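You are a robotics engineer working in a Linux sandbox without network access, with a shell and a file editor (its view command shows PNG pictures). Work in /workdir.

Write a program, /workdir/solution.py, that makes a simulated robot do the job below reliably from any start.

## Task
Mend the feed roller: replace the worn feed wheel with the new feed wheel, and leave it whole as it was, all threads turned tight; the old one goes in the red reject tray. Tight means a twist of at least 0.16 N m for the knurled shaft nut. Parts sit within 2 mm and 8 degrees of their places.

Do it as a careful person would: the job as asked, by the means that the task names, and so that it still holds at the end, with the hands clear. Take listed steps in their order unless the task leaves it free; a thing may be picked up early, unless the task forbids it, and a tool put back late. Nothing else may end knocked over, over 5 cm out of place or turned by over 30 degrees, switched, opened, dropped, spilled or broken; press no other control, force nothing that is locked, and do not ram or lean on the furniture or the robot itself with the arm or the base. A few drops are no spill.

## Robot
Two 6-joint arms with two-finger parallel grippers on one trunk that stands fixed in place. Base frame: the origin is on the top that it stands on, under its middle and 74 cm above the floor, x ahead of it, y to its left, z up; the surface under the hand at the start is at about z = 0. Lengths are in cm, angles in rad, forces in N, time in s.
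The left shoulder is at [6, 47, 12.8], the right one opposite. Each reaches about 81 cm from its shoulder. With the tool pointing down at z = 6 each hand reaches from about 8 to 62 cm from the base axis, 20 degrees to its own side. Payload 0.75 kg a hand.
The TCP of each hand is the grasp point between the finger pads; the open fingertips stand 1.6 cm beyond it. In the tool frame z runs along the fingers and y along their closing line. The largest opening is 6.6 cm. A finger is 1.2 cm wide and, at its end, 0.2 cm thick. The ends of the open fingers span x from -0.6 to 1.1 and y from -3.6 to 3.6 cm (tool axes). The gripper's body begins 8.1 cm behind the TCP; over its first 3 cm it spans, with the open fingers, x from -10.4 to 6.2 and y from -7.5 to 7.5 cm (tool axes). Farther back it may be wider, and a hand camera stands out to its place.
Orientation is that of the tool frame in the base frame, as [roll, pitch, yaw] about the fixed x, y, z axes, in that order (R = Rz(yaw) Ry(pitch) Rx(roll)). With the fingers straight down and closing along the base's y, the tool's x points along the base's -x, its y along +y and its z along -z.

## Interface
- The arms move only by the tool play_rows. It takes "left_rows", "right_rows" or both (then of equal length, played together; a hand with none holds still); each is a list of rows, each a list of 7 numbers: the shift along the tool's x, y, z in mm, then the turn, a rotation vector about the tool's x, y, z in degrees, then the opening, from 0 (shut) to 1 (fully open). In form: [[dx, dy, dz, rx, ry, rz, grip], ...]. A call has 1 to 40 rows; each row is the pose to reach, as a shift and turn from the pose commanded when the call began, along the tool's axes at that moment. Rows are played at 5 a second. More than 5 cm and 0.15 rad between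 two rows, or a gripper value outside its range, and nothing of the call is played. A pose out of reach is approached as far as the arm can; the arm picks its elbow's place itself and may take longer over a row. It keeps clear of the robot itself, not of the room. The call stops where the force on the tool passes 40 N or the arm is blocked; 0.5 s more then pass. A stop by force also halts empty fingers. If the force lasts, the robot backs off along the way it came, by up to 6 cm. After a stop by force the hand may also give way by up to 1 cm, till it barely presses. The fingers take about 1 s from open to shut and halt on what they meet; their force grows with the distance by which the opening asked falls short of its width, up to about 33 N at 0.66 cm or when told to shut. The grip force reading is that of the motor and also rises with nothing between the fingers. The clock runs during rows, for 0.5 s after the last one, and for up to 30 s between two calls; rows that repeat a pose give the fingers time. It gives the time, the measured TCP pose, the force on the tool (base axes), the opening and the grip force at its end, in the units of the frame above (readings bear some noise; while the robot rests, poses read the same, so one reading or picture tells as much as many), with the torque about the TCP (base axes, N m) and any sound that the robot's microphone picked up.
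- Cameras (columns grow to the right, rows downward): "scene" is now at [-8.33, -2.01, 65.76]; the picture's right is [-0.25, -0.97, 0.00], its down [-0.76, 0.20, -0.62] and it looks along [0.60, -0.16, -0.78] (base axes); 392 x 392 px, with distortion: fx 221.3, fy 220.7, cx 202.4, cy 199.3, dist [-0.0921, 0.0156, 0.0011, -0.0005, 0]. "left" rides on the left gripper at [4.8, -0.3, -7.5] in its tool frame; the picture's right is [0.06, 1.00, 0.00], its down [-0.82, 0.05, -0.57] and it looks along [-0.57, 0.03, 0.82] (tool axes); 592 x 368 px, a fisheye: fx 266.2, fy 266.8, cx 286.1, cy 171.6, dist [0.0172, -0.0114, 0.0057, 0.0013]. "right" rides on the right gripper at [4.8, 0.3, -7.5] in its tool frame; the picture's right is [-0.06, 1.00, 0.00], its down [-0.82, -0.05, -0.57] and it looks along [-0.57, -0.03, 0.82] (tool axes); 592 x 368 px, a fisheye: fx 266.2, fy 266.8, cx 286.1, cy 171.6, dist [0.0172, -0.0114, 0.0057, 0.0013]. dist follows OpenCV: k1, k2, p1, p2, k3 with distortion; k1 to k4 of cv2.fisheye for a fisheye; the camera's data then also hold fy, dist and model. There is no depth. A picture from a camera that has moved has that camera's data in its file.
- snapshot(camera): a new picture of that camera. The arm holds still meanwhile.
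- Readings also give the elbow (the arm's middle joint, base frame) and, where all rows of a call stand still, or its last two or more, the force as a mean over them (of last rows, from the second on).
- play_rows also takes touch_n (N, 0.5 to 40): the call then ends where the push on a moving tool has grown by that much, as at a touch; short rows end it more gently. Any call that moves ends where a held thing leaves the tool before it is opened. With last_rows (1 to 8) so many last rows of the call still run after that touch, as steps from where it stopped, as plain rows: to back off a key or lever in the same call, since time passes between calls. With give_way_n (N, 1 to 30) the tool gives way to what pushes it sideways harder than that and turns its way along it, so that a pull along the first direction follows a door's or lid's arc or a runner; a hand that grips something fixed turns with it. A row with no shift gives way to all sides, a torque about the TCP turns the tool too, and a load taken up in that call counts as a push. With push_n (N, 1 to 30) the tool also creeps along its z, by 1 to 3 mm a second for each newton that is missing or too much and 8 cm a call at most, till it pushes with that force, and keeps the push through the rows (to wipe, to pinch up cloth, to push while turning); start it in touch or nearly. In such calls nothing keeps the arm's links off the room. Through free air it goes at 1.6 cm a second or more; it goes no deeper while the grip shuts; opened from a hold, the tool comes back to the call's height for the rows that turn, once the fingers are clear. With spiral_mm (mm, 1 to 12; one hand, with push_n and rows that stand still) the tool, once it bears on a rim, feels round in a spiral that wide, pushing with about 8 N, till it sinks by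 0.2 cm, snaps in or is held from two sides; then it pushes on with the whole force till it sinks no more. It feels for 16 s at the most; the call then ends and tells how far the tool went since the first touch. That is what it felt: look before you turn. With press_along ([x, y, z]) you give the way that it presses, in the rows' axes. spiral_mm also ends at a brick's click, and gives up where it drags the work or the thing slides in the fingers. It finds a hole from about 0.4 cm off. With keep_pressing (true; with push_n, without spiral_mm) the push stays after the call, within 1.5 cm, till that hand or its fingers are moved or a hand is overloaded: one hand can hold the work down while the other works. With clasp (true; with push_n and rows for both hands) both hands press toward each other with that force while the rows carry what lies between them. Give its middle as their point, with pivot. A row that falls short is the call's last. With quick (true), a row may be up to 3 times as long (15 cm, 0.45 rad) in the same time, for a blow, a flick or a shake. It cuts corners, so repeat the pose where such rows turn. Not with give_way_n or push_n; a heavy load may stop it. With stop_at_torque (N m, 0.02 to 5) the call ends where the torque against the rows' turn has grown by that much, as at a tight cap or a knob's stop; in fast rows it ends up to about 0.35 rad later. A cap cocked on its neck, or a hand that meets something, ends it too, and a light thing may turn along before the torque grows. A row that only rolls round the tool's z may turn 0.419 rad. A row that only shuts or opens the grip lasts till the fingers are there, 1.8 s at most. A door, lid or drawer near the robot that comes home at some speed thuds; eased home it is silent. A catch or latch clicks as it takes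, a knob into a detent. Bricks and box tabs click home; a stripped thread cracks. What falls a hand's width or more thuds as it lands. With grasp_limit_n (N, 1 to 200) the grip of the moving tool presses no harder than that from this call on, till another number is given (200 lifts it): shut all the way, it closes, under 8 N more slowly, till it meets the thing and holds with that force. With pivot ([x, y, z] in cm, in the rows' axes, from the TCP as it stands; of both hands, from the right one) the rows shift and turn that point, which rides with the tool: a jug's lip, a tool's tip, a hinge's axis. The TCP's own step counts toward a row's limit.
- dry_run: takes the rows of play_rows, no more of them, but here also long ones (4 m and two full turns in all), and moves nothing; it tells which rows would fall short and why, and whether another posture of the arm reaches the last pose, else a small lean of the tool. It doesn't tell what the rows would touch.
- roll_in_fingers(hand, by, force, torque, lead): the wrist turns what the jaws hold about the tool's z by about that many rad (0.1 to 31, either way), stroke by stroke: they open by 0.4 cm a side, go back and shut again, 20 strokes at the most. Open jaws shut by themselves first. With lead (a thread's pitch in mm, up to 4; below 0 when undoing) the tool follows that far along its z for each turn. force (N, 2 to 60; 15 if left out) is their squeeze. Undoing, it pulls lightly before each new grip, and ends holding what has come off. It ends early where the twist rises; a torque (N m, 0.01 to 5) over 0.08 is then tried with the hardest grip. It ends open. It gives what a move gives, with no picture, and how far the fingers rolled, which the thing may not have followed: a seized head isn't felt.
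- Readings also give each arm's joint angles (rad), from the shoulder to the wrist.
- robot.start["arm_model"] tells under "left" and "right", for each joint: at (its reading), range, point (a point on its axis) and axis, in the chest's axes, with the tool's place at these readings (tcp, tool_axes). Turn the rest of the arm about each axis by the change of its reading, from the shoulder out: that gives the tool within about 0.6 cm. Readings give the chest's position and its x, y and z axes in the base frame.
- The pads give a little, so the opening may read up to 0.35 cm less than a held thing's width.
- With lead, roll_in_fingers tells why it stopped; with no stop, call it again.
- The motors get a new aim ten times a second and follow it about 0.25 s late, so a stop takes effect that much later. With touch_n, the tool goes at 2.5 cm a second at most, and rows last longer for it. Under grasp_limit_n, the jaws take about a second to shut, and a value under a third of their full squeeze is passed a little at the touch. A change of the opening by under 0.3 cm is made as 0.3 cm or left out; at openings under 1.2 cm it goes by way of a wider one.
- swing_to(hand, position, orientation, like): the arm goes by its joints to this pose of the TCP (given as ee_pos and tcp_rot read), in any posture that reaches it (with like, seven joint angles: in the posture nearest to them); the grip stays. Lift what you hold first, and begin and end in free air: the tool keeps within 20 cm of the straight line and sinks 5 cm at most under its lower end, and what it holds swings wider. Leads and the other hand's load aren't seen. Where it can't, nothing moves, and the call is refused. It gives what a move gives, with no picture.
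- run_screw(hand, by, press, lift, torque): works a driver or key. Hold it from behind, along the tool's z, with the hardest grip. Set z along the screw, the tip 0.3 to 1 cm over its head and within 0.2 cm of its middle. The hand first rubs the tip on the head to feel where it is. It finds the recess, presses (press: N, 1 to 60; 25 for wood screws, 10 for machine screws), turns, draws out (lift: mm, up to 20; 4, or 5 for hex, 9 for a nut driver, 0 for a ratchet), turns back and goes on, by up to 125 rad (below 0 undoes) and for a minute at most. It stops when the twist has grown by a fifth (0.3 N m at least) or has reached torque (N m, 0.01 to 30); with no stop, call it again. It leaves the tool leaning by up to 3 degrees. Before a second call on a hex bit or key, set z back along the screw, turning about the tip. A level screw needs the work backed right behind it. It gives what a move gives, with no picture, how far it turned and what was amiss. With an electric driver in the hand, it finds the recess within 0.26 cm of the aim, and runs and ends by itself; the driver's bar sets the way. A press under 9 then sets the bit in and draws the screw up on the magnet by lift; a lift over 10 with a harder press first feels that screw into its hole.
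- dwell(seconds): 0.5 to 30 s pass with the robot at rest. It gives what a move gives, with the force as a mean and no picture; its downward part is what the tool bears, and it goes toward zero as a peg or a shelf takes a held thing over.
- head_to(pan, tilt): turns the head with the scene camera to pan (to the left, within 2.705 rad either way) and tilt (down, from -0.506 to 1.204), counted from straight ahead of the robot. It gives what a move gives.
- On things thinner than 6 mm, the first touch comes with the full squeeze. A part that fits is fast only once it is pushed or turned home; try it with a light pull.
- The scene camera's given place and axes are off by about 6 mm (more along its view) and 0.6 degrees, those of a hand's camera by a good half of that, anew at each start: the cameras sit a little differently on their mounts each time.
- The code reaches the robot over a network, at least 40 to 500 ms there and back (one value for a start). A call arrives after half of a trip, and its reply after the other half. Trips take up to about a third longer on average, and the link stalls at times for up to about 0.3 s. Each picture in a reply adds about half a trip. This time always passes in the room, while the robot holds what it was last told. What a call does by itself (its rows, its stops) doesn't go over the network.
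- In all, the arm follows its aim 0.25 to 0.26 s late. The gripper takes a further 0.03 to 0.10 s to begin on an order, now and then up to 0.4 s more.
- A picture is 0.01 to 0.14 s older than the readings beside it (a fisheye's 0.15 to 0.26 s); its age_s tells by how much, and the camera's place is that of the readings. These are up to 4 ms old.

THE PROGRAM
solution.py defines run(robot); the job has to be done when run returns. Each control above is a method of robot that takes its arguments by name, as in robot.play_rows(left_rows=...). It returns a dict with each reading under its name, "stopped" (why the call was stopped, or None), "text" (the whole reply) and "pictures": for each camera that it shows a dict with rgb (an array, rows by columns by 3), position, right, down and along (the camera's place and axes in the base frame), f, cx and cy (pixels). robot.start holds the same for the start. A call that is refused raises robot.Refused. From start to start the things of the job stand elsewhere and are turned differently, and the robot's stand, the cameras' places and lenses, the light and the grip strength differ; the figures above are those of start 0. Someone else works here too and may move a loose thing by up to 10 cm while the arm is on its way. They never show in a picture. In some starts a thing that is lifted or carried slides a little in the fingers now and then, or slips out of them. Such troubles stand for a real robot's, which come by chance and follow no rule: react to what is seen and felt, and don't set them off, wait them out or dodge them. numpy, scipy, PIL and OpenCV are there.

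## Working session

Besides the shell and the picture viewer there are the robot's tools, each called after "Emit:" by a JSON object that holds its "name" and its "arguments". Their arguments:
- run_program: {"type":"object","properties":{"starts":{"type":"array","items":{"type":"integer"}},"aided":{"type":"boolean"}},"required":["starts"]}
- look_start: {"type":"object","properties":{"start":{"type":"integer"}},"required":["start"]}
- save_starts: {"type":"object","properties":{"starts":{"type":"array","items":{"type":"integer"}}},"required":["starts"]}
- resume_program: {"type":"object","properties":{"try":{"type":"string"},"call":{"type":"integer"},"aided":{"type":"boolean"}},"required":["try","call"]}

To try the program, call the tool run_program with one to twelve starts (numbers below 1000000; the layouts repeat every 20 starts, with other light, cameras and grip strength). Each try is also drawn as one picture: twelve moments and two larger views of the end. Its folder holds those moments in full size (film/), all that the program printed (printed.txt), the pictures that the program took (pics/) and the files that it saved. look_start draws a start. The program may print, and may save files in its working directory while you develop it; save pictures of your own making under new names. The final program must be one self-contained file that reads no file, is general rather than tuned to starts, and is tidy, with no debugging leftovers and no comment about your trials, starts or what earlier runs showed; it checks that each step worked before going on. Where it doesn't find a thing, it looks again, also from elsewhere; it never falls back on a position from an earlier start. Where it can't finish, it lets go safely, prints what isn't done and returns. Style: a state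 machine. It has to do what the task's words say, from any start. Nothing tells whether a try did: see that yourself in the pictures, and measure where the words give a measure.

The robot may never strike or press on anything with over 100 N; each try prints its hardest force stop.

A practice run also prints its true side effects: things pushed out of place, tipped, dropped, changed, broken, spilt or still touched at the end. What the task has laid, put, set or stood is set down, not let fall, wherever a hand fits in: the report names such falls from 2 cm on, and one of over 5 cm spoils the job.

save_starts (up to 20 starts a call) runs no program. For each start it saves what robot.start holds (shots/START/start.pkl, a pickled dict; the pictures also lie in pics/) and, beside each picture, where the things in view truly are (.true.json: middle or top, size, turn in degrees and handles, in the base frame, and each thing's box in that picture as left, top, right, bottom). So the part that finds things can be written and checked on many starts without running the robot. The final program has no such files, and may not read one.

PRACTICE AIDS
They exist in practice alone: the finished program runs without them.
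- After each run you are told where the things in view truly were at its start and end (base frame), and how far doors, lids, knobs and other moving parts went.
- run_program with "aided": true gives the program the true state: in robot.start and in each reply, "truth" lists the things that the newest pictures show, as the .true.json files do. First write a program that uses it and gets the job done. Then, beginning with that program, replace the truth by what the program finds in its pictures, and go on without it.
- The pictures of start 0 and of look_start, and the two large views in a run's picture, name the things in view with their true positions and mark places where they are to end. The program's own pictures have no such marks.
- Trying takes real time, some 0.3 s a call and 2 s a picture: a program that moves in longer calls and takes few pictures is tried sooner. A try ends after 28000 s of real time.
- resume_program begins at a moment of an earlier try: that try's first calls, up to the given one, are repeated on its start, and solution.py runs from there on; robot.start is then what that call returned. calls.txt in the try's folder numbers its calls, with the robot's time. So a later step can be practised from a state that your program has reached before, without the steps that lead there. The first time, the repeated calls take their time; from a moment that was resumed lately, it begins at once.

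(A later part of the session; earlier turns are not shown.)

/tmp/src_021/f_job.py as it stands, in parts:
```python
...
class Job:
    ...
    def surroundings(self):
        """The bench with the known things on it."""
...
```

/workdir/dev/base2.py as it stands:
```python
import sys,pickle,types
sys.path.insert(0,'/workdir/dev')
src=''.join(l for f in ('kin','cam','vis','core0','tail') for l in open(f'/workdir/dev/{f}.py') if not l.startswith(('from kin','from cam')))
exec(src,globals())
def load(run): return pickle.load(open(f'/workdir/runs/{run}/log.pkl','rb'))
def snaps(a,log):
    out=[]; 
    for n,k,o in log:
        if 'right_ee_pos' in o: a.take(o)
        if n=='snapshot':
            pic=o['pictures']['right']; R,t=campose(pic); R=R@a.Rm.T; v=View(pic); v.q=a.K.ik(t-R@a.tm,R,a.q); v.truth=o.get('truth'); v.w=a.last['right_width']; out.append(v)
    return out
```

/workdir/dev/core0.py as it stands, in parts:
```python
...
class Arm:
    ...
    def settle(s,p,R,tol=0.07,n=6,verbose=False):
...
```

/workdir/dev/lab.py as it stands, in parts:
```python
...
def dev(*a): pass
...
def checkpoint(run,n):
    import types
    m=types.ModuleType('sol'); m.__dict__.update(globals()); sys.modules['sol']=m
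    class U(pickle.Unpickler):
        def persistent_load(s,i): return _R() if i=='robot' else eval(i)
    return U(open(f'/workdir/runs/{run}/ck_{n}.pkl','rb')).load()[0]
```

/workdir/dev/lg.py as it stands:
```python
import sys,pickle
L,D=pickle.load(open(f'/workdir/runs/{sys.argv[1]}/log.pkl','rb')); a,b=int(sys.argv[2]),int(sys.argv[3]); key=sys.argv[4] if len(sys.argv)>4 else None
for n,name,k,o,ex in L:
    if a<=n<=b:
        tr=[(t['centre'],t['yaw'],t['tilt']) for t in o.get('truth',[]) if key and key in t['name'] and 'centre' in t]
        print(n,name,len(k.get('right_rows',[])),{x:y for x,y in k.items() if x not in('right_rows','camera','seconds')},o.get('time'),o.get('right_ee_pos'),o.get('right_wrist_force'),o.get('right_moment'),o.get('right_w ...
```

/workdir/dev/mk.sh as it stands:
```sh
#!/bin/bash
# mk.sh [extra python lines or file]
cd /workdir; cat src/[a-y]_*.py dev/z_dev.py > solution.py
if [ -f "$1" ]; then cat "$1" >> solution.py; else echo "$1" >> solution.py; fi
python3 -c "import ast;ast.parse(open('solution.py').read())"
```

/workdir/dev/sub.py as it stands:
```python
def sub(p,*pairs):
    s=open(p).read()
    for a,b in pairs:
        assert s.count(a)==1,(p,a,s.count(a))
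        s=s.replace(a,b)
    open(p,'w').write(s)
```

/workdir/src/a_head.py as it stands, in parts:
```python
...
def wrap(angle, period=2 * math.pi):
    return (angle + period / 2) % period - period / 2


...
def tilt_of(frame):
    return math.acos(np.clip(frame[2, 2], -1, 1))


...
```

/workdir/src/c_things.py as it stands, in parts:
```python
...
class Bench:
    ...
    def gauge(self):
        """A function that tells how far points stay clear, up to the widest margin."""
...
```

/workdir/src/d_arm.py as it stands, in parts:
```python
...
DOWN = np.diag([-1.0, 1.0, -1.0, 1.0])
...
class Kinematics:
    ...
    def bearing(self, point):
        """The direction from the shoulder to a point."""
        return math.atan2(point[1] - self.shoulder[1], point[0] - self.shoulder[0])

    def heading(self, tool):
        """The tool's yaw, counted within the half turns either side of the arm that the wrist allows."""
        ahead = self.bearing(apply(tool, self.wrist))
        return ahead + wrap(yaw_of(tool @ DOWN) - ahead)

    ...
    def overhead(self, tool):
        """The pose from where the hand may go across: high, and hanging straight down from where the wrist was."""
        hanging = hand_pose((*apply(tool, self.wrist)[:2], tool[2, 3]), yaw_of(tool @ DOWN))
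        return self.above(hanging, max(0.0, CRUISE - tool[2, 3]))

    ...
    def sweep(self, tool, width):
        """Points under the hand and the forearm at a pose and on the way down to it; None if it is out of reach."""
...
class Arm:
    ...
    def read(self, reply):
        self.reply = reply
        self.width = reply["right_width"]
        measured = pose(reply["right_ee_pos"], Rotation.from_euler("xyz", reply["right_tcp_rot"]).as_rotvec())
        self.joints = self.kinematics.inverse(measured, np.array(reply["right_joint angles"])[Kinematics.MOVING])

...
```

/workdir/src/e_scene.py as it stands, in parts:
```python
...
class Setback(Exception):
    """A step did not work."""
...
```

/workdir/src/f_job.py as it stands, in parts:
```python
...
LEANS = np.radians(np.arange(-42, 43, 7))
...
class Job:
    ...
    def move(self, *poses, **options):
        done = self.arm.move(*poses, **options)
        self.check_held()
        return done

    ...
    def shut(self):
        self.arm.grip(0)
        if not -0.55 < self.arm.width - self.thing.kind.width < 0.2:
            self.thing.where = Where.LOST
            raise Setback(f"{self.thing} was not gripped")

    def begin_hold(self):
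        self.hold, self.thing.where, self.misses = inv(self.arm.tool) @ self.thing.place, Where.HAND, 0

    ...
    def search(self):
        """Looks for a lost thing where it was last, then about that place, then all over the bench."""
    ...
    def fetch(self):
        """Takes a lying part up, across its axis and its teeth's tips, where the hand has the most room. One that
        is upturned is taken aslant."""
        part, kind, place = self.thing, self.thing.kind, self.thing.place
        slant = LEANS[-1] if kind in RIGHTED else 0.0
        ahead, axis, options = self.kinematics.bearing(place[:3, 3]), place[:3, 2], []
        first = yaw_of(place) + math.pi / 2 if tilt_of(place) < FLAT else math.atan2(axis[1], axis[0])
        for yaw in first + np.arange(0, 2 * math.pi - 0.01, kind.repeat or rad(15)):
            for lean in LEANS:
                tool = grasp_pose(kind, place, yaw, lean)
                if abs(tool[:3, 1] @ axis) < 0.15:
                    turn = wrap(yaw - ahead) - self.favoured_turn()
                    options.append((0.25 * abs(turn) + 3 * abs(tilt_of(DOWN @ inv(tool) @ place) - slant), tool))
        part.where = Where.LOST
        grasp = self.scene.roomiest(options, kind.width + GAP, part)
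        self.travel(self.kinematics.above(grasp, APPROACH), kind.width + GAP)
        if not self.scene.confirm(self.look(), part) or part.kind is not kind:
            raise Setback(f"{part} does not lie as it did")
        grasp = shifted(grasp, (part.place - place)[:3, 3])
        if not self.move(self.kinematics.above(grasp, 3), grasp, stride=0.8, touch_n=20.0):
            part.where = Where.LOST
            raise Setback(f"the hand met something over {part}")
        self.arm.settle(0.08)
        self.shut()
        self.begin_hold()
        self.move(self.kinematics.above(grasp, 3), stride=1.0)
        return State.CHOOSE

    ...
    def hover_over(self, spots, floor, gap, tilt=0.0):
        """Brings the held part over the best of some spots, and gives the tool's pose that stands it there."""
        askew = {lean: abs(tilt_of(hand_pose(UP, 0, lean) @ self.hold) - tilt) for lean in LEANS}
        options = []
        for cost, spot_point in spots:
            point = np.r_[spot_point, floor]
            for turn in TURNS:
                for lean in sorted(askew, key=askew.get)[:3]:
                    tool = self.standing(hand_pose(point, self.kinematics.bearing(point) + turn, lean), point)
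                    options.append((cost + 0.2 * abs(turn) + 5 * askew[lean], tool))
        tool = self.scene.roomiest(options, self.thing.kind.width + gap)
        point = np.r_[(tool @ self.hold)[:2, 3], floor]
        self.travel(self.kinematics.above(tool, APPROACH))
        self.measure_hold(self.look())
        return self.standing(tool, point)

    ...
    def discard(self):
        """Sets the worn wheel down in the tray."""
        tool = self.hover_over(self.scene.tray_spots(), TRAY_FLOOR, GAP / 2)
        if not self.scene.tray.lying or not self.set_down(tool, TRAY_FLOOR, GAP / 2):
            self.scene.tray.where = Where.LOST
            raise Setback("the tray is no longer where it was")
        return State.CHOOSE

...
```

```bash
cd /workdir && cat > /tmp/e.py <<'EOF'
import sys; sys.path.insert(0,'dev')
from sub import sub
sub('src/f_job.py',('for lean in sorted(askew, key=askew.get)[:3]:','for lean in LEANS:'))
EOF
python3 /tmp/e.py; for s in 118 107 112 121; do echo "--- $s"; grep -B7 -A6 "not gripped" runs/035_start$s/dev.txt | cut -c1-210; done; python3 dev/lg.py 035_start107 188 196 worn | cut -c1-260
```

```text
--- 118
184   plan [ 20.18 -23.85   2.44] turn 0 lean 0 cost 0.69 room 2.00
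188   hold True [0.17 0.03 1.3 ] crooked 0.6 part [-20.35  -9.2    7.59] yaw 59.4 tilt 0.7 F [-0.4, 1.4, 1.8] Mz 0.0 w 4.87  err [ 0.05 -0.   -0.11] yawerr 0.0 ttilt 0
190   end_hold part [-20.32  -9.06   1.12] yaw 59.4 tilt 0.9 F [-0.1, -0.5, 9.6] Mz 0.03 w 4.87  err [ 0.08  0.04 -0.08] yawerr 0.0 ttilt 0
195   fits ['worn feed wheel 1.00/35/1.00/L0.96'] [-20.4   -9.08   1.17] yaw 59.4 tilt 0.0 err [ 0.    0.02 -0.03] yawerr 0.0 ttilt 0
195 == FETCH the worn feed wheel t=466.0 real=923
195   plan [ 19.83 -23.8    2.47] turn 74 lean 0 cost 0.02 room 2.00
199   fits ['worn feed wheel 1.00/36/1.00/L0.97'] [-20.35  -9.04   1.15] yaw 59.4 tilt 0.0 err [ 0.05  0.06 -0.05] yawerr 0.0 ttilt 0
206 !! SETBACK the worn feed wheel was not gripped
206 == SEARCH the worn feed wheel t=486.9 real=948
206   plan [ 16.91 -29.04  11.  ] turn 0 lean 0 cost 0.88 room 2.00
211   fits [] NONE
211   fits [] NONE
211   plan [ 16.91 -29.04  23.5 ] turn 0 lean 0 cost 1.88 room 2.00
214   plan [  9.19 -25.76  11.  ] turn -96 lean 0 cost 1.30 room 2.00
--- 107
174   plan [ 30.24 -33.94   2.57] turn 0 lean 0 cost 0.67 room 2.00
178   hold True [0.08 0.02 1.45] crooked 0.4 part [ -9.84 -19.67   7.65] yaw 24.4 tilt 0.4 F [0.4, 0.0, 0.1] Mz -0.03 w 4.86  err [ 0.16  0.03 -0.05] yawerr 0.0 ttilt 0
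180   end_hold part [ -9.74 -19.69   1.21] yaw 24.6 tilt 0.6 F [-3.3, -2.2, 14.9] Mz 0.07 w 4.86  err [0.26 0.01 0.01] yawerr 0.0 ttilt 0
184   fits ['worn feed wheel 1.00/40/1.00/L0.96'] [ -9.85 -19.66   1.2 ] yaw 24.6 tilt 0.0 err [ 0.15  0.04 -0.  ] yawerr 0.0 ttilt 0
184 == FETCH the worn feed wheel t=430.6 real=844
184   plan [ 30.19 -33.84   2.5 ] turn -4 lean 0 cost 0.02 room 2.00
188   fits ['worn feed wheel 1.00/40/1.00/L0.96'] [ -9.86 -19.69   1.21] yaw 24.6 tilt 0.0 err [0.14 0.01 0.01] yawerr 0.0 ttilt 0
195 !! SETBACK the worn feed wheel was not gripped
195 == SEARCH the worn feed wheel t=447.9 real=864
195   plan [ 24.73 -36.82  11.  ] turn 0 lean 0 cost 0.88 room 2.00
200   absence the spacer 0.45 err [ 0.07 -0.14 -0.03] yawerr 0.0 ttilt 0
200   fits [] NONE
200   fits [] NONE
200   plan [ 24.73 -36.82  23.5 ] turn 0 lean 0 cost 1.88 room 2.00
--- 112
185   hold True [0.07 0.02 1.32] crooked 0.4 part [ -3.79 -17.97   7.41] yaw 6.2 tilt 0.3 F [-0.9, 1.0, 1.0] Mz -0.03 w 4.88  err [ 0.11  0.13 -0.09] yawerr 0.0 ttilt 0
187   end_hold part [ -4.07 -17.91   1.15] yaw 6.1 tilt 0.5 F [-1.2, -0.8, 14.0] Mz 0.03 w 4.88  err [ 0.13  0.09 -0.05] yawerr 0.0 ttilt 0
191   fits ['worn feed wheel 1.00/40/1.00/L0.95'] [ -4.18 -17.96   1.18] yaw 6.1 tilt 0.0 err [ 0.02  0.04 -0.02] yawerr 0.0 ttilt 0
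191 == FETCH the worn feed wheel t=490.7 real=989
191   plan [ 35.96 -31.83   2.48] turn 70 lean 0 cost 0.00 room 2.00
194   absence the nut 0.36 err [ 0.04  0.01 -0.06] yawerr 0.0 ttilt 0
194   fits ['worn feed wheel 1.00/40/1.00/L0.91'] [ -4.21 -17.91   1.15] yaw 6.1 tilt 0.0 err [-0.01  0.09 -0.05] yawerr 0.0 ttilt 0
201 !! SETBACK the worn feed wheel was not gripped
201 == SEARCH the worn feed wheel t=512.4 real=1007
201   plan [ 30.6  -34.66  11.  ] turn 0 lean 0 cost 0.88 room 2.00
205   fits [] NONE
205   fits [] NONE
205   plan [ 30.6  -34.66  23.5 ] turn 0 lean 0 cost 1.88 room 2.00
208   plan [ 23.02 -31.05  11.  ] turn -95 lean 0 cost 1.30 room 2.00
--- 121
199   hold True [0.16 0.01 1.21] crooked 0.3 part [ -4.82 -18.91   7.46] yaw 25.8 tilt 0.5 F [-0.5, 1.1, 1.1] Mz 0.0 w 4.86  err [-0.02  0.09 -0.04] yawerr 0.0 ttilt 0
201   end_hold part [ -4.74 -18.84   1.11] yaw 25.5 tilt 0.5 F [-0.5, -1.4, 11.3] Mz 0.07 w 4.86  err [-0.04  0.16 -0.09] yawerr 0.0 ttilt 0
206   fits ['worn feed wheel 1.00/36/1.00/L0.93'] [ -4.81 -18.9    1.17] yaw 25.5 tilt 0.0 err [-0.11  0.1  -0.03] yawerr 0.0 ttilt 0
206 == FETCH the worn feed wheel t=484.7 real=870
206   plan [ 34.11 -33.82   2.47] turn 45 lean 0 cost 0.11 room 2.00
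210   absence the nut 0.39 err [ 0.13  0.01 -0.03] yawerr 0.0 ttilt 0
210   fits ['worn feed wheel 1.00/38/1.00/L0.95'] [ -4.81 -18.89   1.13] yaw 25.5 tilt 0.0 err [-0.11  0.11 -0.07] yawerr 0.0 ttilt 0
215 !! SETBACK the worn feed wheel was not gripped
215 == SEARCH the worn feed wheel t=502.7 real=889
215   plan [ 28.59 -36.51  11.  ] turn 0 lean 0 cost 0.88 room 2.00
220   fits [] NONE
220   fits [] NONE
220   plan [ 28.59 -36.51  23.5 ] turn 0 lean 0 cost 1.88 room 2.00
223   plan [ 25.7  -47.05  11.  ] turn 75 lean 0 cost 1.19 room 2.00
188 snapshot 0 {} None None None None None None  {'taken': ''} [([29.6, -34.2, 1.2], -65.0, 0)]
189 play_rows 9 {'touch_n': 20.0} 440.7 [29.92, -34.36, 2.47] [0.3, 0.0, 2.7] [-0.05, 0.13, -0.03] 6.57 0.0   [([26.1, -38.6, 1.2], -74.0, 0)]
190 play_rows 2 {} 441.7 [29.87, -34.25, 2.44] [4.1, 1.6, -0.5] [-0.05, 0.09, -0.03] 6.57 0.2   [([26.1, -38.6, 1.2], -74.0, 0)]
191 play_rows 2 {} 442.7 [29.85, -34.36, 2.46] [-1.8, -1.4, -1.2] [0.07, -0.08, 0.01] 6.57 0.1   [([26.1, -38.6, 1.2], -74.0, 0)]
192 play_rows 2 {} 443.9 [29.84, -34.29, 2.47] [-2.0, -1.3, -0.2] [-0.05, 0.06, 0.0] 6.57 0.0   [([26.1, -38.6, 1.2], -74.0, 0)]
193 play_rows 2 {} 444.9 [29.9, -34.42, 2.48] [1.4, 0.9, 0.8] [0.05, -0.08, 0.02] 6.57 0.0   [([26.1, -38.6, 1.2], -74.0, 0)]
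194 play_rows 2 {} 446.0 [29.85, -34.37, 2.48] [-1.3, -0.5, -1.1] [0.03, -0.07, 0.03] 6.57 0.1   [([26.1, -38.6, 1.2], -74.0, 0)]
195 play_rows 2 {'grasp_limit_n': 200.0} 447.9 [29.87, -34.23, 2.5] [-1.8, -1.4, -1.6] [0.05, -0.1, -0.01] 0.0 24.5   [([26.1, -38.6, 1.2], -74.0, 0)]
196 play_rows 2 {'grasp_limit_n': 200.0} 450.0 [29.89, -34.18, 2.53] [-1.6, 0.1, 0.3] [0.03, -0.1, 0.0] 1.69 0.1   [([26.1, -38.6, 1.2], -74.0, 0)]
```

```bash
cd /workdir && cat > /tmp/t.py <<'EOF'
exec(open('/workdir/dev/lab.py').read())
import re,os
class Stop(Exception): pass
for d in sorted(glob.glob('/workdir/runs/035_*')):
    n=int(re.search(r'(\d+) == DISCARD',open(d+'/dev.txt').read()).group(1))
    job=checkpoint(os.path.basename(d),n); k=job.kinematics
    def travel(t,w=None): raise Stop(t)
    job.travel=travel; inner=job.scene.roomiest
    def room(options,width,taken=None):
        o=inner(options,width,taken); job.o=o; job.r=job.scene.surroundings().gauge()(k.sweep(o,width)); return o
    job.scene.roomiest=room; t=time.time()
    try: job.discard()
    except Stop as s: o=job.o; print(d[-3:],o[:3,3],'turn %.0f lean %.0f room %.2f'%(math.degrees(wrap(k.heading(o)-k.bearing(o[:3,3]))),math.degrees(tilt_of(DOWN@o)),job.r),s.args[0][:3,3],k.overhead(s.args[0])[:3,3],'%.1fs'%(time.time()-t))
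    except Setback as s: print(d[-3:],s)
EOF
python3 /tmp/t.py
```

```text
105 [49.981 -1.034  3.587] turn 140 lean 21 room 1.48 [49.289 -1.757 10.087] [37.753 -7.914 23.5  ] 0.8s
107 [49.889 -0.396  3.589] turn 140 lean 21 room 1.49 [48.518 -1.852 10.089] [37.653 -7.328 23.5  ] 0.7s
109 [45.255 -6.526  3.075] turn 120 lean 0 room 0.99 [45.255 -6.526  9.575] [ 41.069 -10.831  23.5  ] 1.9s
111 [49.891 -1.962  3.421] turn -0 lean 14 room -0.13 [49.193 -2.678  9.921] [ 41.637 -10.424  23.5  ] 1.2s
112 [50.46  -0.159  3.622] turn -20 lean 21 room 0.98 [49.771 -0.884 10.122] [39.431 -8.58  23.5  ] 0.6s
114 [49.381 -0.479  3.465] turn -0 lean 14 room -0.17 [48.017 -1.942  9.965] [40.63  -9.863 23.5  ] 1.2s
118 [50.879 -1.351  3.492] turn 140 lean 21 room 1.49 [49.477 -2.778  9.992] [38.492 -8.033 23.5  ] 0.7s
119 [49.507 -0.751  3.545] turn 140 lean 21 room 1.49 [48.822 -1.479 10.045] [37.331 -7.744 23.5  ] 0.7s
120 [50.068 -1.542  3.503] turn 140 lean 21 room 1.49 [49.372 -2.26  10.003] [38.433 -7.585 23.5  ] 0.8s
121 [49.927 -1.324  3.44 ] turn -20 lean 14 room 0.47 [48.54  -2.766  9.94 ] [40.171 -9.33  23.5  ] 0.9s
138 [50.842 -1.382  3.599] turn 140 lean 21 room 1.49 [49.44  -2.808 10.099] [38.463 -8.049 23.5  ] 0.6s
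139 [49.942 -0.652  3.643] turn -20 lean 21 room 0.98 [49.942 -0.652 10.143] [39.605 -8.359 23.5  ] 0.7s
```

```bash
cd /workdir && cat > /tmp/e.py <<'EOF'
import sys; sys.path.insert(0,'dev')
from sub import sub
sub('src/f_job.py',('''            raise Setback(f"the hand met something over {part}")
        self.arm.settle(0.08)
        self.shut()
        self.begin_hold()
        self.move(''','''            raise Setback(f"the hand met something over {part}")
        self.arm.settle(0.12)
        self.shut()
        self.begin_hold()
        self.move('''))
EOF
python3 /tmp/e.py; dev/mk.sh ""; du -sh runs; df -h /workdir | tail -1
```

```text
2.4G	runs
/dev/vda        252G  3.9G   78G   5% /
```

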